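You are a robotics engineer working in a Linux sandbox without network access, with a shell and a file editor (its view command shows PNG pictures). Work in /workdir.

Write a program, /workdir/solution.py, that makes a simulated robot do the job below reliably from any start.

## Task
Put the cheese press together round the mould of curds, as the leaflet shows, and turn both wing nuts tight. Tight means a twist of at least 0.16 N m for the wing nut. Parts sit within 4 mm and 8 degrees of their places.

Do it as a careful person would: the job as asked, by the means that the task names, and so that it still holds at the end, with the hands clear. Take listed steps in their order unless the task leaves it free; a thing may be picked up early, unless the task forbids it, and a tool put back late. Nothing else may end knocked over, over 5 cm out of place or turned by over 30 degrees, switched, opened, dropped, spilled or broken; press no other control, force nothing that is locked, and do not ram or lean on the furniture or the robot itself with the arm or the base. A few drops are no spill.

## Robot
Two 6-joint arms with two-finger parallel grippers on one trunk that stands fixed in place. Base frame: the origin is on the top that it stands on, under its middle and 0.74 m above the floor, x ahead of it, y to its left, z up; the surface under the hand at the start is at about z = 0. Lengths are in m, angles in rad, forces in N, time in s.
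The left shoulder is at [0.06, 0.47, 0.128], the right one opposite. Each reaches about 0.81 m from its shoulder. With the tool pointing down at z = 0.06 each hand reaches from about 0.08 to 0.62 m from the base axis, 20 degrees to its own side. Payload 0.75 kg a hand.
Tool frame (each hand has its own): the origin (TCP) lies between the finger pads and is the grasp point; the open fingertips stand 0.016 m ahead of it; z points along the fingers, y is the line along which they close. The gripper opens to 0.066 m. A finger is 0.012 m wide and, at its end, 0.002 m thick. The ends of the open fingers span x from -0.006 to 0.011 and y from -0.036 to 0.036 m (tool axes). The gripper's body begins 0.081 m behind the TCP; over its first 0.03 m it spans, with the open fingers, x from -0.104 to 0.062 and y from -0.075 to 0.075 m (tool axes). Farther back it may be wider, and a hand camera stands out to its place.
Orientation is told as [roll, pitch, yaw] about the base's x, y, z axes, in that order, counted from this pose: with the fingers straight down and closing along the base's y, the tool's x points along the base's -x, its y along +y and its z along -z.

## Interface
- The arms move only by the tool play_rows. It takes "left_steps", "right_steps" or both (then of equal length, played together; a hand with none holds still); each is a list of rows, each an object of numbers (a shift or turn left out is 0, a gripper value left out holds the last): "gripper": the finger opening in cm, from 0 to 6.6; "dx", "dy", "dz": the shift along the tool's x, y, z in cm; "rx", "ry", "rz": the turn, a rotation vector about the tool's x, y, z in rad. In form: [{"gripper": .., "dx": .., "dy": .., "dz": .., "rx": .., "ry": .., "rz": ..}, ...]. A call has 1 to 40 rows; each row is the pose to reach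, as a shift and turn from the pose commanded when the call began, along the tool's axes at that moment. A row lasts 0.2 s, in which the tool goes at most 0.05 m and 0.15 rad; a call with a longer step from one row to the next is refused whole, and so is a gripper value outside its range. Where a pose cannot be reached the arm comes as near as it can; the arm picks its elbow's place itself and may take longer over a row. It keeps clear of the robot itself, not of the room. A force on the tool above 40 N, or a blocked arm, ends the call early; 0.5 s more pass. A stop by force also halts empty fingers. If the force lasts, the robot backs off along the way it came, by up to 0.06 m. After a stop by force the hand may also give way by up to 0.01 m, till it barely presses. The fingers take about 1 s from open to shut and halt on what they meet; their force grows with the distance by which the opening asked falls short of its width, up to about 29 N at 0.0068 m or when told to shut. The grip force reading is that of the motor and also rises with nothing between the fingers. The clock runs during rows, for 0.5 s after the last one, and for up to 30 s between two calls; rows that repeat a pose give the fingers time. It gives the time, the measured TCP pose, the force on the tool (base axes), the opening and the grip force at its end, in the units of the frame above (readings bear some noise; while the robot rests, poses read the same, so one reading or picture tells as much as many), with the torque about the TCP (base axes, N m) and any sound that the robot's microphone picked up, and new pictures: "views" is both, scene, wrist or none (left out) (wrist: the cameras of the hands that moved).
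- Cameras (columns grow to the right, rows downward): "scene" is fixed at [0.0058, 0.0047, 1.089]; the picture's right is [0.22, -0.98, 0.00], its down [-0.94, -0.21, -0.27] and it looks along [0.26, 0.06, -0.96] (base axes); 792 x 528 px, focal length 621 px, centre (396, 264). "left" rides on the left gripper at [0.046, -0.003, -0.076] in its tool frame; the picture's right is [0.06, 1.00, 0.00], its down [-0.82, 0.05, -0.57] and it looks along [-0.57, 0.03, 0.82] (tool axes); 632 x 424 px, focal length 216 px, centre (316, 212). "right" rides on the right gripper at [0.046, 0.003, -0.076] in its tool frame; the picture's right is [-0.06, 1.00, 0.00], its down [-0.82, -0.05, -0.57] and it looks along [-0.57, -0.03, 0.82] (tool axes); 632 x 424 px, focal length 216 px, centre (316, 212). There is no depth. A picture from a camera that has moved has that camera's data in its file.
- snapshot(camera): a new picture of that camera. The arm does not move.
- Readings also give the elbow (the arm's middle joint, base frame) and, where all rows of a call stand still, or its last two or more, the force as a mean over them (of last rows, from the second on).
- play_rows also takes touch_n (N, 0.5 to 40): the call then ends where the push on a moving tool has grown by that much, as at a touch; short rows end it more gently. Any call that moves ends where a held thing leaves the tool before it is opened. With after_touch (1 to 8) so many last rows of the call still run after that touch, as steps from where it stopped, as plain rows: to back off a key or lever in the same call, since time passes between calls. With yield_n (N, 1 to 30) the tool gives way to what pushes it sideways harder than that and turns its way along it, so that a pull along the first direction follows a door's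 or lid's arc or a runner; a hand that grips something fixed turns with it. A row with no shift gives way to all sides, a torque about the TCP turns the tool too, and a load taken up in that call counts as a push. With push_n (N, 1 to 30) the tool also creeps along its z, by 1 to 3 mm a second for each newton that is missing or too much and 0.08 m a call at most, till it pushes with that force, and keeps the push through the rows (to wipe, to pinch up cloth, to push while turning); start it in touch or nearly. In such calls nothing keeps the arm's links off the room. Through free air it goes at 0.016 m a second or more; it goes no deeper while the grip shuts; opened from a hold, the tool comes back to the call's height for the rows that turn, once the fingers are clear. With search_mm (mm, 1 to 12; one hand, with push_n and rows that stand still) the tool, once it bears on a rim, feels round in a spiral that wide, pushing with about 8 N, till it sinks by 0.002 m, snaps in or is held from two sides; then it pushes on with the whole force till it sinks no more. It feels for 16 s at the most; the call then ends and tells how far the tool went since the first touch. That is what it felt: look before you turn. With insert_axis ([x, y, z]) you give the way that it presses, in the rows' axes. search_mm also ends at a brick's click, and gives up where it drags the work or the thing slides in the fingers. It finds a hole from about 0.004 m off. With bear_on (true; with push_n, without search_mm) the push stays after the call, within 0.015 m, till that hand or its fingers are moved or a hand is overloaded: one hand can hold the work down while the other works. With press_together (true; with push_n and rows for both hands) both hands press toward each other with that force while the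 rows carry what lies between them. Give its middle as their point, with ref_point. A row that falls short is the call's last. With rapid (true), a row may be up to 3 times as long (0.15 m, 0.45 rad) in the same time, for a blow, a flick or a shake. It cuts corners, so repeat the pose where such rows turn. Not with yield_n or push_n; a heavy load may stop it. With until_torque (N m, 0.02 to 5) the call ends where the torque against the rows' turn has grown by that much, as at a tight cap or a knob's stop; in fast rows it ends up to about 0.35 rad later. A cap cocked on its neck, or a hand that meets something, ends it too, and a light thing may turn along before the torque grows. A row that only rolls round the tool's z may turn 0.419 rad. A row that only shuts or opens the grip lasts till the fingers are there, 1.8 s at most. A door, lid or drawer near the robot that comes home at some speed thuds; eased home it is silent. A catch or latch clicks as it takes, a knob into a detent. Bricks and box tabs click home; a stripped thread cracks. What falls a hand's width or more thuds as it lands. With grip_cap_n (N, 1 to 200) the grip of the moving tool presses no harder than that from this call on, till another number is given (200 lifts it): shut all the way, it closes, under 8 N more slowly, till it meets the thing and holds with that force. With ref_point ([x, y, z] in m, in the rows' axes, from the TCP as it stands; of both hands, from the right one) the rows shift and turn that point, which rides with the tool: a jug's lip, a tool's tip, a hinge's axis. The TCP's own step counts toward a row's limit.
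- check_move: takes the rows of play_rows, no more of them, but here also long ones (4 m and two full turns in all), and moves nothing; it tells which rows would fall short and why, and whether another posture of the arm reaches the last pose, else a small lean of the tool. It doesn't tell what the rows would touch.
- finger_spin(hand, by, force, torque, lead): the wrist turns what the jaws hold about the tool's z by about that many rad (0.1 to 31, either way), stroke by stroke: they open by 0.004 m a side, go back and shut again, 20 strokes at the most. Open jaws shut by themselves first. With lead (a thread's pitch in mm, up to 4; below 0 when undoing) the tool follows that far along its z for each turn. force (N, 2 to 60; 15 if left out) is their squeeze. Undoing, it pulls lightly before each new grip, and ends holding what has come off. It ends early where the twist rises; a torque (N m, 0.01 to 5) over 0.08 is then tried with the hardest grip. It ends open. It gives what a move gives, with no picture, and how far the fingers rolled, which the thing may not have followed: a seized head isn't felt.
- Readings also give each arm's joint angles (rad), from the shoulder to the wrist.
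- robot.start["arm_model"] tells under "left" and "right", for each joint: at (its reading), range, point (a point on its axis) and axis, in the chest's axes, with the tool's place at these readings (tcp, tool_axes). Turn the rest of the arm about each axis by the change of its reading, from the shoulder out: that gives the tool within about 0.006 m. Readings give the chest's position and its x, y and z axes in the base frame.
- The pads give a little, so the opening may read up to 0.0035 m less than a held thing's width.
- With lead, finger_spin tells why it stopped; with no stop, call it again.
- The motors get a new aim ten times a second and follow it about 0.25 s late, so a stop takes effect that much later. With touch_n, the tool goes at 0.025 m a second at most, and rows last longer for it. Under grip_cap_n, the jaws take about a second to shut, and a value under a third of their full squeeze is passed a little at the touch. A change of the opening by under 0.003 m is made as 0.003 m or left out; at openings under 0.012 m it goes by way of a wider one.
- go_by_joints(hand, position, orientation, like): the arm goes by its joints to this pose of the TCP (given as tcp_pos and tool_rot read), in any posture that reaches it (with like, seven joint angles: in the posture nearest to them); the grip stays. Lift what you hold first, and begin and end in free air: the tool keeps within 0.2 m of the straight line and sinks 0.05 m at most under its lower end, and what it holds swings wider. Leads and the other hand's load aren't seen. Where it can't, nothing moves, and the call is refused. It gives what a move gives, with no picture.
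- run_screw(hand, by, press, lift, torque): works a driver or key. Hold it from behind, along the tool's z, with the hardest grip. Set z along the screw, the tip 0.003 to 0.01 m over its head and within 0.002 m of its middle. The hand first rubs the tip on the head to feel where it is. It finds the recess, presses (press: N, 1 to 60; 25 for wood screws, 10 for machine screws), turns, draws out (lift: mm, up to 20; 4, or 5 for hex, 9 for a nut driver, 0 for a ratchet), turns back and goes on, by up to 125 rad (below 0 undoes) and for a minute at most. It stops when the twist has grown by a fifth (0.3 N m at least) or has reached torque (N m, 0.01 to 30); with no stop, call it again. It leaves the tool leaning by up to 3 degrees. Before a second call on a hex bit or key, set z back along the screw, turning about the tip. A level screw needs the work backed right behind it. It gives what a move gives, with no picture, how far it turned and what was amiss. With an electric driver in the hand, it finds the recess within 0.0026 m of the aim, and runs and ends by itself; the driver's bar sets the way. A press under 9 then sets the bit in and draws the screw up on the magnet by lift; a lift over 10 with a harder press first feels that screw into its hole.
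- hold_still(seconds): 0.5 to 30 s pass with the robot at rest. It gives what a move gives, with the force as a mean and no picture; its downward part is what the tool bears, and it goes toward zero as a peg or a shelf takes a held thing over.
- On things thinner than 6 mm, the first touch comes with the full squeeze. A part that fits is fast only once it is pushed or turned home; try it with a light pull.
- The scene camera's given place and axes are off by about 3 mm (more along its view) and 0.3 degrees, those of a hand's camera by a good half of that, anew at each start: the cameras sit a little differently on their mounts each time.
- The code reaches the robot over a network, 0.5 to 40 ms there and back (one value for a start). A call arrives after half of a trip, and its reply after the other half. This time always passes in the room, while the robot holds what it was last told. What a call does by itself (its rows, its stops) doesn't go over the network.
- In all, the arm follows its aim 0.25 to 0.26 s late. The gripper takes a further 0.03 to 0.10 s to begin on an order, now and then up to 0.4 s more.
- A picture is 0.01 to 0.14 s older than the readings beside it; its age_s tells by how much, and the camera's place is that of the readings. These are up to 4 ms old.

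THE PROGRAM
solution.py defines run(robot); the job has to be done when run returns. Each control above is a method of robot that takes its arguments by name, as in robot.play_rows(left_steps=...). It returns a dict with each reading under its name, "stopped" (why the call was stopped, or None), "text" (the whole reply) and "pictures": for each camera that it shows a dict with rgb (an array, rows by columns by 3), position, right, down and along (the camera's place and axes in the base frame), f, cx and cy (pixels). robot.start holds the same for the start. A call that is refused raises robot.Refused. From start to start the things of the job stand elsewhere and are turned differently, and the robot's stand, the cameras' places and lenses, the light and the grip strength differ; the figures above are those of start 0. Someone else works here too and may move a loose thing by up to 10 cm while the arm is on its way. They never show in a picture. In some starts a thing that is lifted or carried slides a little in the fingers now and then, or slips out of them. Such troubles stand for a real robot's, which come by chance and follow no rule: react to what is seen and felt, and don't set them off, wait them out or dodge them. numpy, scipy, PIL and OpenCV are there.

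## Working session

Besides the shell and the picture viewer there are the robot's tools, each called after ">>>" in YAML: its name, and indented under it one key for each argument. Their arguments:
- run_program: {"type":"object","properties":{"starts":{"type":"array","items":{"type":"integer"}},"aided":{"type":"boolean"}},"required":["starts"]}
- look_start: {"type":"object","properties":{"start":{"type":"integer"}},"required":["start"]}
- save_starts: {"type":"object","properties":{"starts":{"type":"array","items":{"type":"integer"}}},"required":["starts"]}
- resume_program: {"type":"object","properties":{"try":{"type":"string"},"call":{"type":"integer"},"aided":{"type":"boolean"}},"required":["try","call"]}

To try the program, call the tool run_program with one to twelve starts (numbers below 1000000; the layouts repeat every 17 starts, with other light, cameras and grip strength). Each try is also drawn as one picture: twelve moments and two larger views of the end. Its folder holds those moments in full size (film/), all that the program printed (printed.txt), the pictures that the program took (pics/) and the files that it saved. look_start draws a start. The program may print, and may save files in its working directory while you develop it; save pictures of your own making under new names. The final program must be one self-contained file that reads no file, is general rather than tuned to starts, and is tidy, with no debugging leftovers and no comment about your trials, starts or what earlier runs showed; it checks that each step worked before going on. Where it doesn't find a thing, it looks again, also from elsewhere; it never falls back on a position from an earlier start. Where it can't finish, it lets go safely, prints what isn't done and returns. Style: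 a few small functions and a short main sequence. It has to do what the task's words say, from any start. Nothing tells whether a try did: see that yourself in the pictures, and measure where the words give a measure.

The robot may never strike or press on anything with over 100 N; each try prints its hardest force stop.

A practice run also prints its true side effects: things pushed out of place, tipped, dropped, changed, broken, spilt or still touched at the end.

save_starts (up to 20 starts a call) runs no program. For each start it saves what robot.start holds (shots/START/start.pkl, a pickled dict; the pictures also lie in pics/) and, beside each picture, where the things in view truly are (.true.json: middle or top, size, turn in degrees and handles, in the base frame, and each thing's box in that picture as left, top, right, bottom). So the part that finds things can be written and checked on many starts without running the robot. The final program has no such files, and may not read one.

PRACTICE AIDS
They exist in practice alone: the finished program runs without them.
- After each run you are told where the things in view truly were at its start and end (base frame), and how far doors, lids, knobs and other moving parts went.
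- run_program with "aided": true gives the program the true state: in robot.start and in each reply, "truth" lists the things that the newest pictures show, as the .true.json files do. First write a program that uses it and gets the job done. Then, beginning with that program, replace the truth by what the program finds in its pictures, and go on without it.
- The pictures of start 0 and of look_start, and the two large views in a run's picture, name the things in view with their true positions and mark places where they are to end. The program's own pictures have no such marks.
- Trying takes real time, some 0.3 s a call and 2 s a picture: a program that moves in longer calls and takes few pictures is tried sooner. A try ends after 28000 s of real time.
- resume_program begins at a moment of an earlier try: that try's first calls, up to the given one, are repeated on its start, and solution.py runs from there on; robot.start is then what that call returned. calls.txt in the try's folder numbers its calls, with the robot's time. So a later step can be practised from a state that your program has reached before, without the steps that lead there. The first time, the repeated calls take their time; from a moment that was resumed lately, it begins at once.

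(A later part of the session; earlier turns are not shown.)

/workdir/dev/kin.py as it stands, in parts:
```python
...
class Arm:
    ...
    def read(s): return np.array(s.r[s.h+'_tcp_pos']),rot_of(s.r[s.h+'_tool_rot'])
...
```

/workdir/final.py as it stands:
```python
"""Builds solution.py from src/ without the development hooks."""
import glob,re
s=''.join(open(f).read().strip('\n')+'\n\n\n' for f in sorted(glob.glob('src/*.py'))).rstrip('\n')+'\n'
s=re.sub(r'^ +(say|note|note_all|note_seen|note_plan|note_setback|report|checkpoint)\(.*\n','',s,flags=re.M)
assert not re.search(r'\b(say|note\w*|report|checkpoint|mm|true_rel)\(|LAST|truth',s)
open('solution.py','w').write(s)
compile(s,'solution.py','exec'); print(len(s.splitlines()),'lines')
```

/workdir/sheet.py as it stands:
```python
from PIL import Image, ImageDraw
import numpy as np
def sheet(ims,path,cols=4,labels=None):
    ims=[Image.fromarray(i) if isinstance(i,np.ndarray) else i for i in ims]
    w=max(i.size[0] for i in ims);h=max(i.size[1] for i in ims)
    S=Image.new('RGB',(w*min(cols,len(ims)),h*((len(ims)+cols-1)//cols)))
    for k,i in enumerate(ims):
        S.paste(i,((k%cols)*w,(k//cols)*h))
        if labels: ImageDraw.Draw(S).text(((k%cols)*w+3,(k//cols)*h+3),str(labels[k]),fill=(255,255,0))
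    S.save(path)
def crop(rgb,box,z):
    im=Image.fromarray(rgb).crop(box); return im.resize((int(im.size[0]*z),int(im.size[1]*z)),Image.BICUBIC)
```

```bash
cd /workdir && python final.py && cp solution.py clean_053.py && python - <<'E'
import ast,re
s=open('solution.py').read()
t=ast.parse(s)
names=[n.name for n in ast.walk(t) if isinstance(n,(ast.FunctionDef,ast.ClassDef))]
for n in t.body:
    if isinstance(n,ast.Assign):
        for x in ast.walk(n.targets[0]):
            if isinstance(x,ast.Name): names.append(x.id)
for n in set(names):
    if len(re.findall(r'\b'+n+r'\b',s))<2: print('unused',n)
print(max(map(len,s.splitlines())), sum(len(l)>130 for l in s.splitlines()))
print(sorted(((n.end_lineno-n.lineno+1,n.name) for n in ast.walk(t) if isinstance(n,ast.FunctionDef)),reverse=True)[:8])
E
```

```text
2123 lines
130 0
[(31, 'refine'), (21, 'insert'), (20, 'find'), (19, 'press_view'), (19, 'measure'), (19, 'make_safe'), (19, 'guesses'), (18, 'fetch')]
```

>>> run_program:
  starts: [67,68,69,70,71,72,73,74,75,76,77,78]

```text
start 67: the program ran to its end; ended at 2956 s after 1764 calls; force stops 0; side effects: none; picture: runs/053_start67/film.png
truly, at the start (base frame, m): cheese press base middle [0.325, -0.003, 0.1], turned -91.0 degrees; drip tray middle [0.469, 0.219, 0.007], turned -78.0 degrees; draining dish middle [0.259, 0.192, 0.011], turned -96.0 degrees; curd mould middle [0.494, -0.042, 0.035], turned -14.0 degrees; wooden follower middle [0.442, -0.249, 0.015], turned -79.0 degrees; pusher block middle [0.218, -0.293, 0.017], turned 161.0 degrees; pressure bar middle [0.196, -0.007, 0.01], turned 94.0 degrees; pressure gauge middle [0.405, 0.325, 0.036], turned -90.0 degrees; press spring middle [0.135, 0.121, 0.015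], turned -107.0 degrees; brass collar middle [0.156, 0.29, 0.004], turned -57.0 degrees; press spring middle [0.075, -0.056, 0.015], turned 171.0 degrees; brass collar middle [0.032, -0.276, 0.004], turned -58.0 degrees; wing nut middle [0.264, 0.324, 0.008], turned 131.0 degrees; wing nut middle [0.11, -0.107, 0.008], turned 115.0 degrees; leaflet middle [0.685, -0.054, 0.133], turned -92.0 degrees
truly, at the end (base frame, m): cheese press base middle [0.322, -0.009, 0.1], turned -97.0 degrees; drip tray middle [0.321, -0.01, 0.037], turned -128.0 degrees; draining dish middle [0.321, -0.01, 0.044], turned -135.0 degrees; curd mould middle [0.321, -0.01, 0.073], turned -66.0 degrees; wooden follower middle [0.32, -0.01, 0.101], turned -50.0 degrees; pusher block middle [0.32, -0.011, 0.115], turned 90.0 degrees; pressure bar middle [0.321, -0.009, 0.142], turned 83.0 degrees; pressure gauge middle [0.321, -0.01, 0.166], turned -97.0 degrees; press spring middle [0.332, 0.078, 0.167], turned -101.0 degrees; brass collar middle [0.333, 0.078, 0.186], turned -180.0 degrees; press spring middle [0.31, -0.097, 0.167], turned 86.0 degrees; brass collar middle [0.31, -0.097, 0.186], turned 26.0 degrees; wing nut middle [0.333, 0.078, 0.202], turned -21.0 degrees; wing nut middle [0.31, -0.096, 0.202], turned 81.0 degrees
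Setback: the spring does not lie as it did
The press is put together and both wing nuts are tight.

start 68: the program ran to its end; ended at 3185 s after 1866 calls; force stops 0; side effects: none; picture: runs/053_start68/film.png
truly, at the start (base frame, m): cheese press base middle [0.403, 0.064, 0.1], turned -2.0 degrees; drip tray middle [0.453, 0.24, 0.007], turned -72.0 degrees; draining dish middle [0.222, 0.278, 0.011], turned -42.0 degrees; curd mould middle [0.354, -0.346, 0.035], turned 22.0 degrees; wooden follower middle [0.465, -0.198, 0.015], turned -154.0 degrees; pusher block middle [0.073, -0.169, 0.017], turned 125.0 degrees; pressure bar middle [0.213, -0.013, 0.01], turned -100.0 degrees; pressure gauge middle [0.405, 0.375, 0.036], turned -90.0 degrees; press spring middle [0.336, 0.482, 0.015], turned -72.0 degrees; brass collar middle [0.28, 0.445, 0.004], turned -169.0 degrees; press spring middle [0.414, -0.068, 0.015], turned 82.0 degrees; brass collar middle [0.08, -0.07, 0.004], turned -104.0 degrees; wing nut middle [0.115, 0.049, 0.008], turned -165.0 degrees; wing nut middle [0.217, -0.264, 0.008], turned -19.0 degrees; leaflet middle [0.684, -0.017, 0.133], turned -90.0 degrees
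truly, at the end (base frame, m): cheese press base middle [0.376, 0.074, 0.1], turned 7.0 degrees; drip tray middle [0.378, 0.074, 0.037], turned -34.0 degrees; draining dish middle [0.377, 0.073, 0.044], turned 53.0 degrees; curd mould middle [0.376, 0.074, 0.073], turned -31.0 degrees; wooden follower middle [0.376, 0.073, 0.101], turned -145.0 degrees; pusher block middle [0.375, 0.074, 0.115], turned 173.0 degrees; pressure bar middle [0.376, 0.074, 0.142], turned 7.0 degrees; pressure gauge middle [0.376, 0.075, 0.166], turned -173.0 degrees; press spring middle [0.463, 0.084, 0.167], turned -15.0 degrees; brass collar middle [0.289, 0.064, 0.186], turned -114.0 degrees; press spring middle [0.288, 0.064, 0.167], turned 61.0 degrees; brass collar middle [0.463, 0.084, 0.186], turned 9.0 degrees; wing nut middle [0.289, 0.064, 0.202], turned -39.0 degrees; wing nut middle [0.464, 0.084, 0.202], turned -19.0 degrees
The press is put together and both wing nuts are tight.

start 69: the program ran to its end; ended at 3043 s after 1783 calls; force stops 0; side effects: none; picture: runs/053_start69/film.png
truly, at the start (base frame, m): cheese press base middle [0.486, -0.084, 0.1], turned 78.0 degrees; drip tray middle [0.457, 0.138, 0.007], turned 91.0 degrees; draining dish middle [0.276, 0.071, 0.011], turned -29.0 degrees; curd mould middle [0.284, -0.281, 0.035], turned -124.0 degrees; wooden follower middle [0.484, -0.296, 0.015], turned -120.0 degrees; pusher block middle [0.144, -0.302, 0.017], turned -39.0 degrees; pressure bar middle [0.229, -0.139, 0.01], turned -20.0 degrees; pressure gauge middle [0.405, 0.275, 0.036], turned -90.0 degrees; press spring middle [0.573, 0.28, 0.015], turned 46.0 degrees; brass collar middle [0.212, 0.283, 0.004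], turned 25.0 degrees; press spring middle [0.466, -0.459, 0.015], turned -92.0 degrees; brass collar middle [0.276, -0.396, 0.004], turned 17.0 degrees; wing nut middle [0.297, 0.212, 0.008], turned -168.0 degrees; wing nut middle [0.364, -0.391, 0.008], turned 64.0 degrees; leaflet middle [0.694, -0.07, 0.133], turned -90.0 degrees
truly, at the end (base frame, m): cheese press base middle [0.487, -0.12, 0.1], turned 79.0 degrees; drip tray middle [0.487, -0.12, 0.037], turned 21.0 degrees; draining dish middle [0.487, -0.12, 0.044], turned -56.0 degrees; curd mould middle [0.486, -0.12, 0.073], turned -63.0 degrees; wooden follower middle [0.487, -0.121, 0.101], turned -86.0 degrees; pusher block middle [0.487, -0.122, 0.115], turned 12.0 degrees; pressure bar middle [0.487, -0.121, 0.142], turned 79.0 degrees; pressure gauge middle [0.487, -0.121, 0.166], turned -101.0 degrees; press spring middle [0.503, -0.034, 0.167], turned 84.0 degrees; brass collar middle [0.503, -0.034, 0.186], turned 134.0 degrees; press spring middle [0.47, -0.207, 0.167], turned -53.0 degrees; brass collar middle [0.47, -0.207, 0.186], turned 141.0 degrees; wing nut middle [0.503, -0.033, 0.202], turned -98.0 degrees; wing nut middle [0.471, -0.206, 0.202], turned -94.0 degrees
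Setback: the spring does not lie as it did
The press is put together and both wing nuts are tight.

start 70: the program ran to its end; ended at 4029 s after 2542 calls; force stops 0; side effects: none; picture: runs/053_start70/film.png
truly, at the start (base frame, m): cheese press base middle [0.311, -0.083, 0.1], turned -89.0 degrees; drip tray middle [0.375, 0.163, 0.007], turned -90.0 degrees; draining dish middle [0.202, 0.143, 0.011], turned -75.0 degrees; curd mould middle [0.114, -0.304, 0.035], turned -169.0 degrees; wooden follower middle [0.271, -0.285, 0.015], turned -60.0 degrees; pusher block middle [0.458, -0.127, 0.017], turned -49.0 degrees; pressure bar middle [0.179, -0.066, 0.01], turned 78.0 degrees; pressure gauge middle [0.355, 0.275, 0.036], turned -90.0 degrees; press spring middle [0.418, 0.034, 0.015], turned 34.0 degrees; brass collar middle [0.214, 0.339, 0.004], turned -116.0 degrees; press spring middle [0.411, -0.255, 0.015], turned 88.0 degrees; wing nut middle [0.481, 0.003, 0.008], turned -139.0 degrees; wing nut middle [0.241, -0.435, 0.008], turned -110.0 degrees; leaflet middle [0.625, -0.062, 0.133], turned -91.0 degrees
truly, at the end (base frame, m): cheese press base middle [0.317, -0.065, 0.1], turned -91.0 degrees; drip tray middle [0.316, -0.065, 0.037], turned -135.0 degrees; draining dish middle [0.317, -0.065, 0.044], turned -105.0 degrees; curd mould middle [0.317, -0.065, 0.073], turned -83.0 degrees; wooden follower middle [0.318, -0.064, 0.101], turned 28.0 degrees; pusher block middle [0.318, -0.064, 0.115], turned 11.0 degrees; pressure bar middle [0.317, -0.065, 0.142], turned 90.0 degrees; pressure gauge middle [0.317, -0.065, 0.166], turned -89.0 degrees; press spring middle [0.318, 0.023, 0.167], turned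 75.0 degrees; brass collar middle [0.318, 0.023, 0.186], turned -15.0 degrees; press spring middle [0.316, -0.153, 0.167], turned 45.0 degrees; brass collar middle [0.316, -0.153, 0.186], turned 118.0 degrees; wing nut middle [0.317, 0.023, 0.202], turned -44.0 degrees; wing nut middle [0.316, -0.153, 0.202], turned 52.0 degrees; dairy towel middle [0.63, -0.47, 0.008], turned -82.0 degrees
Setback: the follower does not lie as it did
Setback: the nut does not go in
Setback: there is nowhere to put the nut down
Setback: there is nowhere to put the nut down
Setback: there is nowhere to put the nut down
Setback: there is nowhere to put the nut down
Setback: there is nowhere to put the nut down
The press is put together and both wing nuts are tight.

start 71: the program ran to its end; ended at 2896 s after 1736 calls; force stops 0; side effects: none; picture: runs/053_start71/film.png
truly, at the start (base frame, m): cheese press base middle [0.312, 0.038, 0.1], turned -179.0 degrees; drip tray middle [0.396, 0.199, 0.007], turned -98.0 degrees; draining dish middle [0.127, 0.29, 0.011], turned 20.0 degrees; curd mould middle [0.305, -0.336, 0.035], turned -154.0 degrees; wooden follower middle [0.467, -0.117, 0.015], turned 119.0 degrees; pusher block middle [0.006, -0.275, 0.017], turned -96.0 degrees; pressure bar middle [0.12, -0.053, 0.01], turned -99.0 degrees; pressure gauge middle [0.355, 0.325, 0.036], turned -90.0 degrees; press spring middle [0.292, 0.246, 0.015], turned 165.0 degrees; brass collar middle [0.088, 0.155, 0.004], turned 104.0 degrees; press spring middle [0.092, -0.286, 0.015], turned 3.0 degrees; brass collar middle [0.25, -0.088, 0.004], turned -62.0 degrees; wing nut middle [0.306, 0.4, 0.008], turned -176.0 degrees; wing nut middle [0.441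, -0.283, 0.008], turned -44.0 degrees; leaflet middle [0.644, -0.02, 0.133], turned -90.0 degrees
truly, at the end (base frame, m): cheese press base middle [0.317, 0.051, 0.1], turned -175.0 degrees; drip tray middle [0.318, 0.052, 0.037], turned -62.0 degrees; draining dish middle [0.319, 0.051, 0.044], turned 163.0 degrees; curd mould middle [0.318, 0.05, 0.073], turned 163.0 degrees; wooden follower middle [0.319, 0.05, 0.101], turned 124.0 degrees; pusher block middle [0.319, 0.05, 0.115], turned 56.0 degrees; pressure bar middle [0.318, 0.051, 0.142], turned 5.0 degrees; pressure gauge middle [0.318, 0.052, 0.166], turned -174.0 degrees; press spring middle [0.406, 0.059, 0.167], turned -122.0 degrees; brass collar middle [0.406, 0.059, 0.186], turned -144.0 degrees; press spring middle [0.23, 0.044, 0.167], turned -129.0 degrees; brass collar middle [0.23, 0.043, 0.186], turned -85.0 degrees; wing nut middle [0.23, 0.043, 0.202], turned -82.0 degrees; wing nut middle [0.405, 0.059, 0.202], turned -79.0 degrees; dairy towel middle [0.63, -0.42, 0.008], turned -82.0 degrees
The press is put together and both wing nuts are tight.

start 72: the program ran to its end; ended at 2834 s after 1727 calls; force stops 0; side effects: none; picture: runs/053_start72/film.png
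truly, at the start (base frame, m): cheese press base middle [0.377, 0.032, 0.1], turned -89.0 degrees; drip tray middle [0.502, 0.229, 0.007], turned 2.0 degrees; draining dish middle [0.289, 0.317, 0.011], turned 86.0 degrees; curd mould middle [0.308, -0.179, 0.035], turned -85.0 degrees; wooden follower middle [0.525, 0.035, 0.015], turned 82.0 degrees; pusher block middle [0.49, -0.202, 0.017], turned -107.0 degrees; pressure bar middle [0.255, 0.089, 0.01], turned -87.0 degrees; pressure gauge middle [0.405, 0.375, 0.036], turned -90.0 degrees; press spring middle [0.285, 0.458, 0.015], turned 81.0 degrees; brass collar middle [0.165, 0.041, 0.004], turned -114.0 degrees; press spring middle [0.246, -0.357, 0.015], turned -89.0 degrees; brass collar middle [0.348, -0.311, 0.004], turned 37.0 degrees; wing nut middle [0.19, 0.361, 0.008], turned 162.0 degrees; wing nut middle [0.101, -0.064, 0.008], turned -57.0 degrees; leaflet middle [0.693, -0.017, 0.133], turned -89.0 degrees
truly, at the end (base frame, m): cheese press base middle [0.373, 0.033, 0.1], turned -89.0 degrees; drip tray middle [0.374, 0.032, 0.037], turned 18.0 degrees; draining dish middle [0.374, 0.033, 0.044], turned -20.0 degrees; curd mould middle [0.374, 0.033, 0.073], turned -37.0 degrees; wooden follower middle [0.374, 0.032, 0.101], turned 159.0 degrees; pusher block middle [0.375, 0.032, 0.115], turned 164.0 degrees; pressure bar middle [0.373, 0.032, 0.142], turned -89.0 degrees; pressure gauge middle [0.373, 0.032, 0.166], turned -88.0 degrees; press spring middle [0.37, 0.12, 0.167], turned -52.0 degrees; brass collar middle [0.37, 0.12, 0.186], turned -87.0 degrees; press spring middle [0.375, -0.056, 0.167], turned -164.0 degrees; brass collar middle [0.375, -0.056, 0.186], turned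 -12.0 degrees; wing nut middle [0.371, 0.121, 0.202], turned -23.0 degrees; wing nut middle [0.375, -0.055, 0.202], turned -84.0 degrees
The press is put together and both wing nuts are tight.

start 73: the program ran to its end; ended at 2914 s after 1714 calls; force stops 0; side effects: none; picture: runs/053_start73/film.png
truly, at the start (base frame, m): cheese press base middle [0.268, 0.017, 0.1], turned -90.0 degrees; drip tray middle [0.551, 0.378, 0.007], turned 179.0 degrees; draining dish middle [0.169, 0.316, 0.011], turned 104.0 degrees; curd mould middle [0.282, -0.239, 0.035], turned 174.0 degrees; wooden follower middle [0.451, 0.049, 0.015], turned 95.0 degrees; pusher block middle [0.409, -0.203, 0.017], turned -161.0 degrees; pressure bar middle [0.114, 0.094, 0.01], turned 108.0 degrees; pressure gauge middle [0.355, 0.375, 0.036], turned -90.0 degrees; press spring middle [0.321, 0.202, 0.015], turned -83.0 degrees; brass collar middle [0.467, 0.137, 0.004], turned 171.0 degrees; press spring middle [0.025, -0.14, 0.015], turned -132.0 degrees; brass collar middle [0.123, -0.157, 0.004], turned -57.0 degrees; wing nut middle [0.378, 0.18, 0.008], turned -155.0 degrees; wing nut middle [0.212, -0.33, 0.008], turned 28.0 degrees; leaflet middle [0.636, -0.008, 0.133], turned -93.0 degrees
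truly, at the end (base frame, m): cheese press base middle [0.274, 0.016, 0.1], turned -86.0 degrees; drip tray middle [0.273, 0.016, 0.037], turned 126.0 degrees; draining dish middle [0.275, 0.016, 0.044], turned 7.0 degrees; curd mould middle [0.275, 0.016, 0.073], turned -124.0 degrees; wooden follower middle [0.275, 0.016, 0.101], turned 85.0 degrees; pusher block middle [0.275, 0.016, 0.115], turned -143.0 degrees; pressure bar middle [0.275, 0.016, 0.142], turned 94.0 degrees; pressure gauge middle [0.275, 0.016, 0.166], turned -86.0 degrees; press spring middle [0.269, 0.104, 0.167], turned -74.0 degrees; brass collar middle [0.268, 0.104, 0.186], turned 124.0 degrees; press spring middle [0.281, -0.071, 0.167], turned -112.0 degrees; brass collar middle [0.28, -0.072, 0.186], turned -127.0 degrees; wing nut middle [0.268, 0.104, 0.202], turned -56.0 degrees; wing nut middle [0.28, -0.072, 0.202], turned -117.0 degrees
Setback: the block does not lie as it did
The press is put together and both wing nuts are tight.

start 74: the program ran to its end; ended at 3059 s after 1779 calls; force stops 0; side effects: none; picture: runs/053_start74/film.png
truly, at the start (base frame, m): cheese press base middle [0.405, -0.042, 0.1], turned -3.0 degrees; drip tray middle [0.446, 0.144, 0.007], turned -52.0 degrees; draining dish middle [0.22, 0.145, 0.011], turned -2.0 degrees; curd mould middle [0.337, -0.2, 0.035], turned -89.0 degrees; wooden follower middle [0.427, -0.446, 0.015], turned 134.0 degrees; pusher block middle [0.051, -0.217, 0.017], turned 46.0 degrees; pressure bar middle [0.215, -0.07, 0.01], turned -90.0 degrees; pressure gauge middle [0.405, 0.275, 0.036], turned -90.0 degrees; brass collar middle [0.205, 0.316, 0.004], turned -131.0 degrees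; press spring middle [0.449, -0.242, 0.015], turned 157.0 degrees; brass collar middle [0.121, -0.151, 0.004], turned -29.0 degrees; wing nut middle [0.012, 0.128, 0.008], turned 139.0 degrees; wing nut middle [0.258, 0.016, 0.008], turned 104.0 degrees; leaflet middle [0.678, -0.068, 0.133], turned -88.0 degrees
truly, at the end (base frame, m): cheese press base middle [0.403, -0.06, 0.1], turned -12.0 degrees; drip tray middle [0.403, -0.061, 0.037], turned -19.0 degrees; draining dish middle [0.404, -0.06, 0.044], turned -39.0 degrees; curd mould middle [0.403, -0.059, 0.073], turned -146.0 degrees; wooden follower middle [0.402, -0.06, 0.101], turned 140.0 degrees; pusher block middle [0.402, -0.06, 0.115], turned -99.0 degrees; pressure bar middle [0.402, -0.06, 0.142], turned 168.0 degrees; pressure gauge middle [0.402, -0.061, 0.166], turned 168.0 degrees; press spring middle [0.316, -0.042, 0.167], turned -22.0 degrees; brass collar middle [0.316, -0.042, 0.186], turned -42.0 degrees; press spring middle [0.488, -0.078, 0.167], turned 113.0 degrees; brass collar middle [0.488, -0.078, 0.186], turned -162.0 degrees; wing nut middle [0.489, -0.078, 0.202], turned 170.0 degrees; wing nut middle [0.317, -0.042, 0.202], turned -26.0 degrees
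The press is put together and both wing nuts are tight.

start 75: the program ran to its end; ended at 2708 s after 1661 calls; force stops 0; side effects: none; picture: runs/053_start75/film.png
truly, at the start (base frame, m): cheese press base middle [0.346, -0.06, 0.1], turned -92.0 degrees; drip tray middle [0.462, 0.14, 0.007], turned 84.0 degrees; draining dish middle [0.284, 0.168, 0.011], turned -72.0 degrees; curd mould middle [0.509, -0.079, 0.035], turned -53.0 degrees; wooden follower middle [0.278, -0.515, 0.015], turned -51.0 degrees; pusher block middle [0.4, -0.347, 0.017], turned -29.0 degrees; pressure bar middle [0.161, -0.158, 0.01], turned 51.0 degrees; pressure gauge middle [0.405, 0.275, 0.036], turned -90.0 degrees; press spring middle [0.145, 0.298, 0.015], turned -56.0 degrees; brass collar middle [0.149, 0.159, 0.004], turned 143.0 degrees; press spring middle [0.335, -0.229, 0.015], turned -109.0 degrees; brass collar middle [0.217, -0.31, 0.004], turned 177.0 degrees; wing nut middle [0.536, 0.264, 0.008], turned -31.0 degrees; wing nut middle [0.295, -0.393, 0.008], turned 125.0 degrees; leaflet middle [0.695, -0.062, 0.133], turned -90.0 degrees
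truly, at the end (base frame, m): cheese press base middle [0.347, -0.038, 0.1], turned -93.0 degrees; drip tray middle [0.347, -0.037, 0.037], turned 65.0 degrees; draining dish middle [0.348, -0.037, 0.044], turned -151.0 degrees; curd mould middle [0.347, -0.037, 0.073], turned -41.0 degrees; wooden follower middle [0.347, -0.037, 0.101], turned 4.0 degrees; pusher block middle [0.347, -0.037, 0.115], turned 11.0 degrees; pressure bar middle [0.347, -0.037, 0.142], turned 87.0 degrees; pressure gauge middle [0.347, -0.036, 0.166], turned -93.0 degrees; press spring middle [0.352, 0.051, 0.167], turned 169.0 degrees; brass collar middle [0.352, 0.051, 0.186], turned 81.0 degrees; press spring middle [0.342, -0.124, 0.167], turned 168.0 degrees; brass collar middle [0.342, -0.124, 0.186], turned 178.0 degrees; wing nut middle [0.352, 0.05, 0.202], turned -62.0 degrees; wing nut middle [0.342, -0.125, 0.202], turned -128.0 degrees
Setback: the collar does not lie as it did
The press is put together and both wing nuts are tight.

start 76: the program ran to its end; ended at 3365 s after 1857 calls; force stops 0; side effects: none; picture: runs/053_start76/film.png
truly, at the start (base frame, m): cheese press base middle [0.326, -0.056, 0.1], turned 171.0 degrees; drip tray middle [0.449, 0.13, 0.007], turned -104.0 degrees; draining dish middle [0.282, 0.133, 0.011], turned -72.0 degrees; curd mould middle [0.281, -0.317, 0.035], turned -81.0 degrees; wooden follower middle [0.427, -0.238, 0.015], turned 2.0 degrees; pusher block middle [0.08, -0.286, 0.017], turned 102.0 degrees; pressure bar middle [0.162, -0.075, 0.01], turned -91.0 degrees; pressure gauge middle [0.355, 0.275, 0.036], turned -90.0 degrees; press spring middle [0.089, 0.231, 0.015], turned -39.0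 degrees; brass collar middle [0.1, 0.275, 0.004], turned -11.0 degrees; press spring middle [0.372, -0.468, 0.015], turned 125.0 degrees; brass collar middle [0.083, -0.04, 0.004], turned -153.0 degrees; wing nut middle [0.174, 0.113, 0.008], turned 139.0 degrees; wing nut middle [0.186, -0.42, 0.008], turned 12.0 degrees; leaflet middle [0.644, -0.071, 0.133], turned -89.0 degrees
truly, at the end (base frame, m): cheese press base middle [0.331, -0.061, 0.1], turned 172.0 degrees; drip tray middle [0.33, -0.061, 0.037], turned -97.0 degrees; draining dish middle [0.332, -0.062, 0.044], turned 5.0 degrees; curd mould middle [0.332, -0.061, 0.073], turned -151.0 degrees; wooden follower middle [0.332, -0.06, 0.101], turned -4.0 degrees; pusher block middle [0.332, -0.061, 0.115], turned 64.0 degrees; pressure bar middle [0.331, -0.061, 0.142], turned 172.0 degrees; pressure gauge middle [0.332, -0.061, 0.166], turned 172.0 degrees; press spring middle [0.244, -0.049, 0.167], turned 75.0 degrees; brass collar middle [0.244, -0.049, 0.186], turned 132.0 degrees; press spring middle [0.419, -0.072, 0.167], turned -93.0 degrees; brass collar middle [0.418, -0.073, 0.186], turned 159.0 degrees; wing nut middle [0.243, -0.049, 0.202], turned -96.0 degrees; wing nut middle [0.418, -0.073, 0.202], turned -112.0 degrees; dairy towel middle [0.63, -0.47, 0.008], turned -82.0 degrees
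Setback: the nut is not in the fingers as it should be
Setback: no way is found to bring the nut to its place
Setback: the nut is not in the fingers as it should be
The press is put together and both wing nuts are tight.

start 77: the program ran to its end; ended at 2979 s after 1748 calls; force stops 0; side effects: none; picture: runs/053_start77/film.png
truly, at the start (base frame, m): cheese press base middle [0.436, -0.061, 0.1], turned 12.0 degrees; drip tray middle [0.384, 0.138, 0.007], turned 45.0 degrees; draining dish middle [0.149, 0.072, 0.011], turned -69.0 degrees; curd mould middle [0.076, -0.185, 0.035], turned 90.0 degrees; wooden follower middle [0.498, -0.26, 0.015], turned 162.0 degrees; pusher block middle [0.323, -0.512, 0.017], turned 144.0 degrees; pressure bar middle [0.263, -0.162, 0.01], turned -95.0 degrees; pressure gauge middle [0.405, 0.275, 0.036], turned -90.0 degrees; press spring middle [0.185, 0.296, 0.015], turned -139.0 degrees; brass collar middle [0.298, 0.364, 0.004], turned 84.0 degrees; press spring middle [0.385, -0.311, 0.015], turned 90.0 degrees; brass collar middle [0.247, -0.374, 0.004], turned -123.0 degrees; wing nut middle [0.449, 0.294, 0.008], turned -122.0 degrees; wing nut middle [0.181, -0.335, 0.008], turned 17.0 degrees; leaflet middle [0.689, -0.103, 0.133], turned -88.0 degrees
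truly, at the end (base frame, m): cheese press base middle [0.411, -0.051, 0.1], turned 14.0 degrees; drip tray middle [0.412, -0.051, 0.037], turned 144.0 degrees; draining dish middle [0.413, -0.051, 0.044], turned -115.0 degrees; curd mould middle [0.412, -0.052, 0.073], turned 0.0 degrees; wooden follower middle [0.411, -0.052, 0.101], turned 162.0 degrees; pusher block middle [0.411, -0.053, 0.115], turned -97.0 degrees; pressure bar middle [0.411, -0.052, 0.142], turned -166.0 degrees; pressure gauge middle [0.41, -0.052, 0.166], turned -167.0 degrees; press spring middle [0.496, -0.03, 0.167], turned 120.0 degrees; brass collar middle [0.325, -0.073, 0.186], turned 136.0 degrees; press spring middle [0.325, -0.074, 0.167], turned 128.0 degrees; brass collar middle [0.496, -0.03, 0.186], turned 14.0 degrees; wing nut middle [0.496, -0.029, 0.202], turned -150.0 degrees; wing nut middle [0.326, -0.073, 0.202], turned -136.0 degrees
Setback: the nut does not lie as it did
The press is put together and both wing nuts are tight.

start 78: the program ran to its end; ended at 3144 s after 1822 calls; force stops 0; side effects: none; picture: runs/053_start78/film.png
truly, at the start (base frame, m): cheese press base middle [0.392, 0.048, 0.1], turned -4.0 degrees; drip tray middle [0.438, 0.239, 0.007], turned 7.0 degrees; draining dish middle [0.244, 0.268, 0.011], turned -84.0 degrees; curd mould middle [0.34, -0.224, 0.035], turned 151.0 degrees; wooden follower middle [0.491, -0.192, 0.015], turned -114.0 degrees; pusher block middle [0.469, -0.383, 0.017], turned -162.0 degrees; pressure bar middle [0.195, 0.027, 0.01], turned -86.0 degrees; pressure gauge middle [0.405, 0.375, 0.036], turned -90.0 degrees; press spring middle [0.277, 0.368, 0.015], turned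 50.0 degrees; brass collar middle [0.471, 0.432, 0.004], turned 80.0 degrees; press spring middle [0.385, -0.119, 0.015], turned 14.0 degrees; brass collar middle [0.171, -0.377, 0.004], turned 8.0 degrees; wing nut middle [0.086, 0.246, 0.008], turned -106.0 degrees; wing nut middle [0.092, -0.225, 0.008], turned -100.0 degrees; leaflet middle [0.67, 0.046, 0.133], turned -90.0 degrees
truly, at the end (base frame, m): cheese press base middle [0.359, 0.039, 0.1], turned -8.0 degrees; drip tray middle [0.359, 0.038, 0.037], turned 14.0 degrees; draining dish middle [0.36, 0.038, 0.044], turned -1.0 degrees; curd mould middle [0.36, 0.038, 0.073], turned 94.0 degrees; wooden follower middle [0.36, 0.038, 0.101], turned -117.0 degrees; pusher block middle [0.359, 0.039, 0.115], turned -19.0 degrees; pressure bar middle [0.358, 0.039, 0.142], turned -8.0 degrees; pressure gauge middle [0.358, 0.039, 0.166], turned 172.0 degrees; press spring middle [0.445, 0.027, 0.167], turned -74.0 degrees; brass collar middle [0.445, 0.027, 0.186], turned 112.0 degrees; press spring middle [0.271, 0.051, 0.167], turned -19.0 degrees; brass collar middle [0.271, 0.051, 0.186], turned -102.0 degrees; wing nut middle [0.272, 0.05, 0.202], turned 128.0 degrees; wing nut middle [0.446, 0.027, 0.202], turned -13.0 degrees
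The press is put together and both wing nuts are tight.
```

```bash
cd /workdir && cp -r src src_053 && cat when.py; python when.py 053_start70; python when.py 053_start76
```

```text
"""Maps setbacks (hold_still calls) of a clean run to the pictures round them."""
import sys,glob,json,os
def around(run,before=3,after=1):
    calls=[l.split() for l in open(f'runs/{run}/calls.txt')]
    pics=sorted(glob.glob(f'runs/{run}/pics/*.png'),key=lambda f:int(os.path.basename(f).split('_')[0]))[3:]
    n=0
    for c in calls:
        if c[3]=='snapshot': n+=1
        if c[3]=='hold_still': yield int(c[0]),pics[n-before:n+after]
if __name__=='__main__':
    for r in sys.argv[1:]:
        L=open(f'runs/{r}/calls.txt').read().splitlines()
        for c,p in around(r): print(r,c,[os.path.basename(f)[:-4] for f in p],' '.join(l.split()[1]+l.split()[3][0] for l in L[c-6:c+5]))
053_start70 273 ['301_scene', '303_right', '307_right', '314_scene'] 658.5s 663.7p 664.5c 667.5p 667.5s 669.2h 670.1p 671.1p 672.8p 673.5g 676.3p
053_start70 1780 ['1715_right', '1719_left', '1724_left', '1874_scene'] 3153.4p 3154.1p 3154.8p 3156.8p 3157.7p 3159.2h 3159.9p 3160.6p 3161.3p 3162.5p 3163.2g
053_start70 1786 ['1715_right', '1719_left', '1724_left', '1874_scene'] 3159.9p 3160.6p 3161.3p 3162.5p 3163.2g 3164.8h 3165.5p 3166.2p 3166.9p 3168.1p 3168.8g
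053_start70 1792 ['1715_right', '1719_left', '1724_left', '1874_scene'] 3165.5p 3166.2p 3166.9p 3168.1p 3168.8g 3170.4h 3171.2p 3171.9p 3172.6p 3173.7p 3174.4g
053_start70 1798 ['1715_right', '1719_left', '1724_left', '1874_scene'] 3171.2p 3171.9p 3172.6p 3173.7p 3174.4g 3176.1h 3176.8p 3177.5p 3178.2p 3179.3p 3180.1g
053_start70 1804 ['1715_right', '1719_left', '1724_left', '1874_scene'] 3176.8p 3177.5p 3178.2p 3179.3p 3180.1g 3181.7h 3182.4p 3183.1p 3183.8p 3184.6g 3186.2h
053_start70 1809 ['1715_right', '1719_left', '1724_left', '1874_scene'] 3181.7h 3182.4p 3183.1p 3183.8p 3184.6g 3186.2h 3186.9p 3187.6p 3188.3p 3189.2p 3190.2p
053_start70 2542 ['2568_right', '2584_scene', '2598_scene'] 4019.3p 4020.2p 4021.5p 4027.7p 4027.7s 4029.4h
053_start76 976 ['1009_right', '1013_right', '1015_right', '1038_scene'] 2145.3p 2146.0p 2146.7p 2147.7p 2148.6p 2150.1h 2151.1p 2152.0p 2153.7p 2154.5g 2157.6p
053_start76 987 ['1038_scene', '1039_scene', '1041_right', '1044_scene'] 2157.7s 2158.0s 2161.5p 2161.5s 2171.8p 2203.3h 2203.3s 2203.6s 2206.9p 2206.9s 2216.3p
053_start76 1020 ['1049_right', '1057_right', '1059_right', '1082_scene'] 2264.6p 2265.3p 2266.0p 2267.0p 2267.9p 2269.4h 2270.3p 2271.3p 2273.0p 2273.8g 2276.9p
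053_start76 1857 ['1882_right', '1900_scene', '1915_scene'] 3354.1p 3355.1p 3356.4p 3362.8p 3362.8s 3364.6h
```

View /workdir/runs/053_start70/film.png

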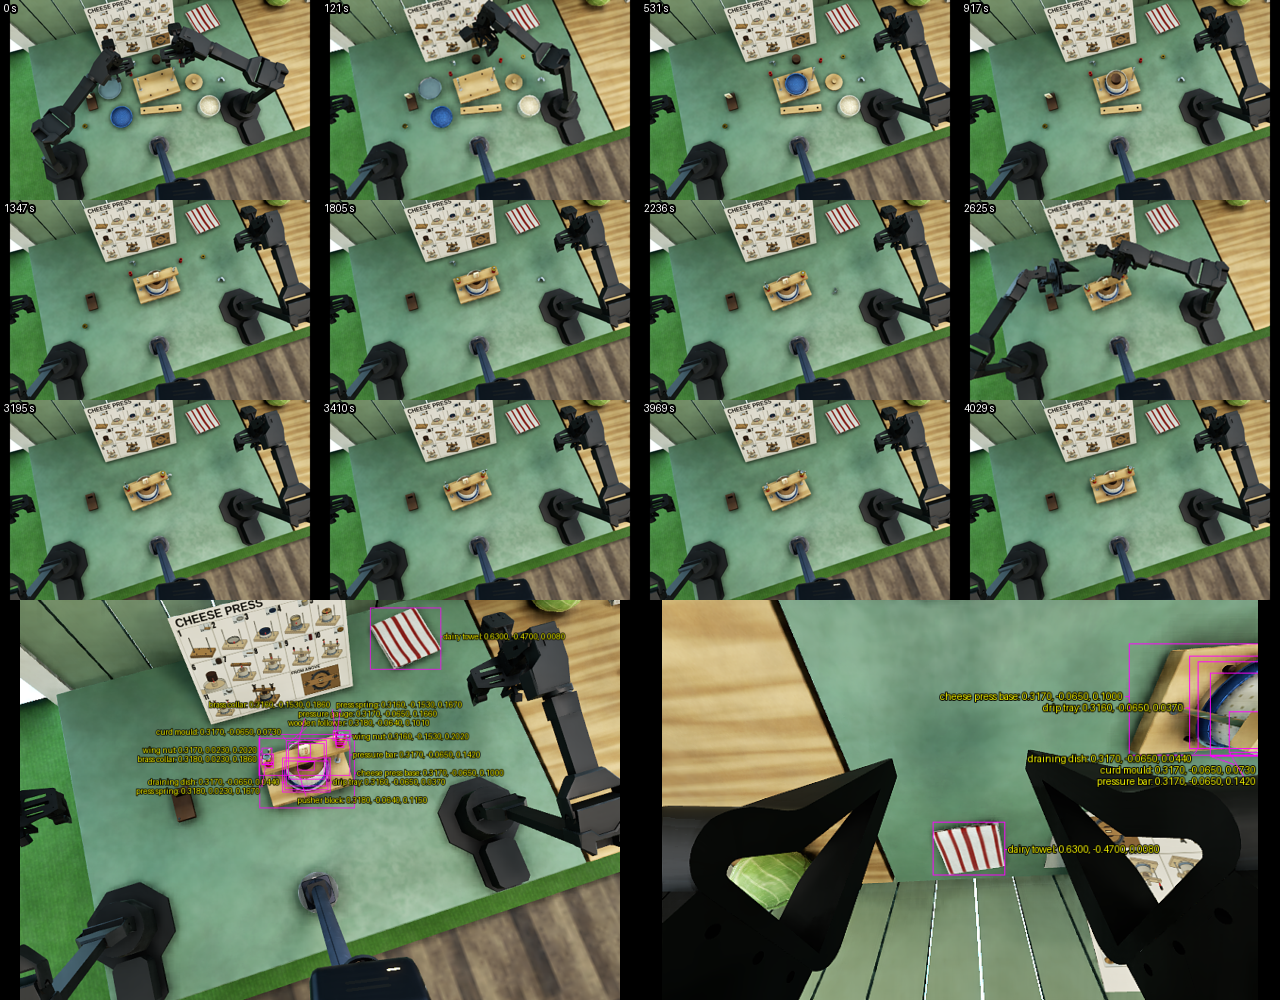

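```bash
cd /workdir && ls runs/053_start70/pics/*.png | sed 's/.*\///' | sort -n | awk -F_ '$1>950 && $1<1900' | tr '\n' ' '; cat pecks.py; cat pics.py | head -30; python - <<'E'
L=[l.split() for l in open('/workdir/runs/053_start70/calls.txt')]
print(' '.join('%s:%s%s'%(l[0],l[1],l[3][0]) if l[3]!='play_rows' else '.' for l in L[900:1830]))
E
```

```text
961_scene.png 963_right.png 966_left.png 970_left.png 972_left.png 1003_scene.png 1005_right.png 1008_left.png 1012_left.png 1014_left.png 1027_left.png 1029_left.png 1031_right.png 1036_right.png 1068_scene.png 1070_right.png 1074_right.png 1076_right.png 1106_scene.png 1108_right.png 1110_right.png 1112_scene.png 1113_scene.png 1115_right.png 1117_right.png 1121_left.png 1124_right.png 1126_right.png 1129_left.png 1132_right.png 1134_right.png 1138_right.png 1140_right.png 1143_right.png 1145_right.png 1149_right.png 1151_right.png 1168_right.png 1173_right.png 1176_left.png 1178_left.png 1347_right.png 1351_right.png 1355_left.png 1357_left.png 1523_right.png 1527_right.png 1530_left.png 1534_left.png 1712_right.png 1715_right.png 1719_left.png 1724_left.png 1874_scene.png 1875_scene.png 1877_right.png 1881_right.png 1883_right.png import sys,re,numpy as np
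for run in sys.argv[1:]:
    out=[];kind=None;n=0;idx=0
    for l in open('runs/%s/all.txt'%run):
        if l.startswith('## '): kind=l.split()[1]
        m=re.match(r'\.?\[(\d+)\] \d views.* (\d\.\d\d)/(\d\.\d\d)/\d+ moved',l)
        if m: idx,sup=m[1],m[2]
        m=re.match(r'   believed \[(.*)\] true \[(.*)\]',l)
        if m:
            b,t=(np.array(x.split(),float) for x in m.groups()); e=np.hypot(*(b-t[[0,1,2,0,0,0]])[:2])
            if e>2.6 or float(sup)<.55: out.append('%s[%s] sup %s err %.1f'%(kind,idx,sup,e))
        if l.startswith('   peck'): n+=1
        if l.startswith('== '):
            if n>1: out.append('%s pecks %d'%(kind,n))
            n=0
        if l.startswith('SETBACK'): out.append(l.strip()[8:])
    print(run,'; '.join(out))
from sheet import *
import glob,sys,os
def files(run):
    fs=sorted(glob.glob('runs/%s/pics/*.png'%run),key=lambda f:int(os.path.basename(f).split('_')[0]))[3:]
    sn=[int(l.split()[0]) for l in open('runs/%s/calls.txt'%run) if 'snapshot' in l]
    return dict(zip(sn,fs))
if __name__=='__main__':
    A=[]
    for a in sys.argv[1:]:
        if '_' in a: F=files(a)
        elif '-' in a: lo,hi=map(int,a.split('-')); print([(n,f.split('_')[-1][0]) for n,f in F.items() if lo<=n<=hi])
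        else: A.append((a,F[int(a)]))
    sheet([Image.open(f).resize((474,318)) for n,f in A],'v/s.png',4,[n for n,f in A])
. . . . . . . . . . 911:1918.8s . 913:1921.3s . . 916:1938.7s . 918:1958.3c . 920:1963.7s . 922:1966.4s . . . . . . . . . . . . . . . . . . . . . . . . . . . . . . 953:2005.6s . 955:2007.9s . . 958:2024.3s . 960:2037.1c . 962:2040.2s . 964:2041.4s . . . . . . . . . . . . 977:2055.3s . 979:2056.3s . 981:2066.1s . . . . 986:2095.7s . . . . . . . . . . . . . . . . . . . . . . . . . . . . . . 1017:2144.6s . 1019:2146.8s . 1021:2172.3c . 1023:2176.1s . 1025:2178.7s . . . . . . . . . . . . . . . . . . . . . . . . . . . . . 1055:2208.5s . 1057:2215.7s . 1059:2223.6s . 1061:2236.3s 1062:2239.6s . 1064:2247.7s . 1066:2256.2s . . . 1070:2284.5s . . 1073:2301.9s . 1075:2310.8s . . 1078:2328.8s . . 1081:2342.5s . 1083:2351.9s . . 1086:2367.6s . 1088:2377.0s . . 1091:2396.7s . 1093:2406.4s . 1095:2416.4c . 1097:2421.4s . 1099:2423.4s . . . . . . . . . . . . . . . . 1116:2442.0s . . . . 1121:2445.1s . . 1124:2457.8s . 1126:2463.8s . . . . . . . . . . . . . . . . . . . . . . . . . . . . . . . . . . . . . . . . . . . . . . . . . . . . . . . . . . . . . . . . . . . . . . . . . . . . . . . . . . . . . . . . . . . . . . . . . . . . . . . . . . . . . . . . . . . . . . . . . . . . . . . . . . . . . . . . . . . . . . . . . . . . . . . . . . . . . . . . . . . . . . . 1294:2611.8s . . . 1298:2614.0s . . 1301:2626.1s . 1303:2632.4s . . . . . . . . . . . . . . . . . . . . . . . . . . . . . . . . . . . . . . . . . . . . . . . . . . . . . . . . . . . . . . . . . . . . . . . . . . . . . . . . . . . . . . . . . . . . . . . . . . . . . . . . . . . . . . . . . . . . . . . . . . . . . . . . . . . . . . . . . . . . . . . . . . . . . . . . . . . . . . . . . . . . 1468:2783.9s . . .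 1472:2786.1s . . 1475:2799.5s . . . 1479:2828.4s . . . . . . . . . . . . . . . . . . . . . . . . . . . . . . . . . . . . . . . . . . . . . . . . . . . . . . . . . . . . . . . . . . . . . . . . . . . . . . . . . . . . . . . . . . . . . . . . . . . . . . . . . . . . . . . . . . . . . . . . . . . . . . . . . . . . . . . . . . . . . . . . . . . . . . . . . . . . . . . . . . . . . . . . . . . . . . . . 1656:2986.2s . . 1659:2987.8s . . . 1663:3013.9s . . . . 1668:3044.0s . . . . . . . . . . . . . . . . . . . . . . . . . . . . . . . . . . . . . . . . . . . . . . . . . . . . . . . . . . . . . . . . . . . . . . . . . . . . . . . . . . . . . . . . . . . . . . . . . . . . . . . . . . . . . . . 1780:3159.2h . . . . 1785:3163.2g 1786:3164.8h . . . . 1791:3168.8g 1792:3170.4h . . . . 1797:3174.4g 1798:3176.1h . . . . 1803:3180.1g 1804:3181.7h . . . 1808:3184.6g 1809:3186.2h . . . . . 1815:3190.9g . 1817:3194.8s 1818:3197.6s . 1820:3203.4s . 1822:3222.3c . 1824:3226.8s . 1826:3229.2s . . . .
```

```bash
cd /workdir && python pics.py 053_start70 1116 1121 1124 1126 1294 1298 1301 1303 1468 1472 1475 1479 1656 1659 1663 1668
```

```text
(no output)
```

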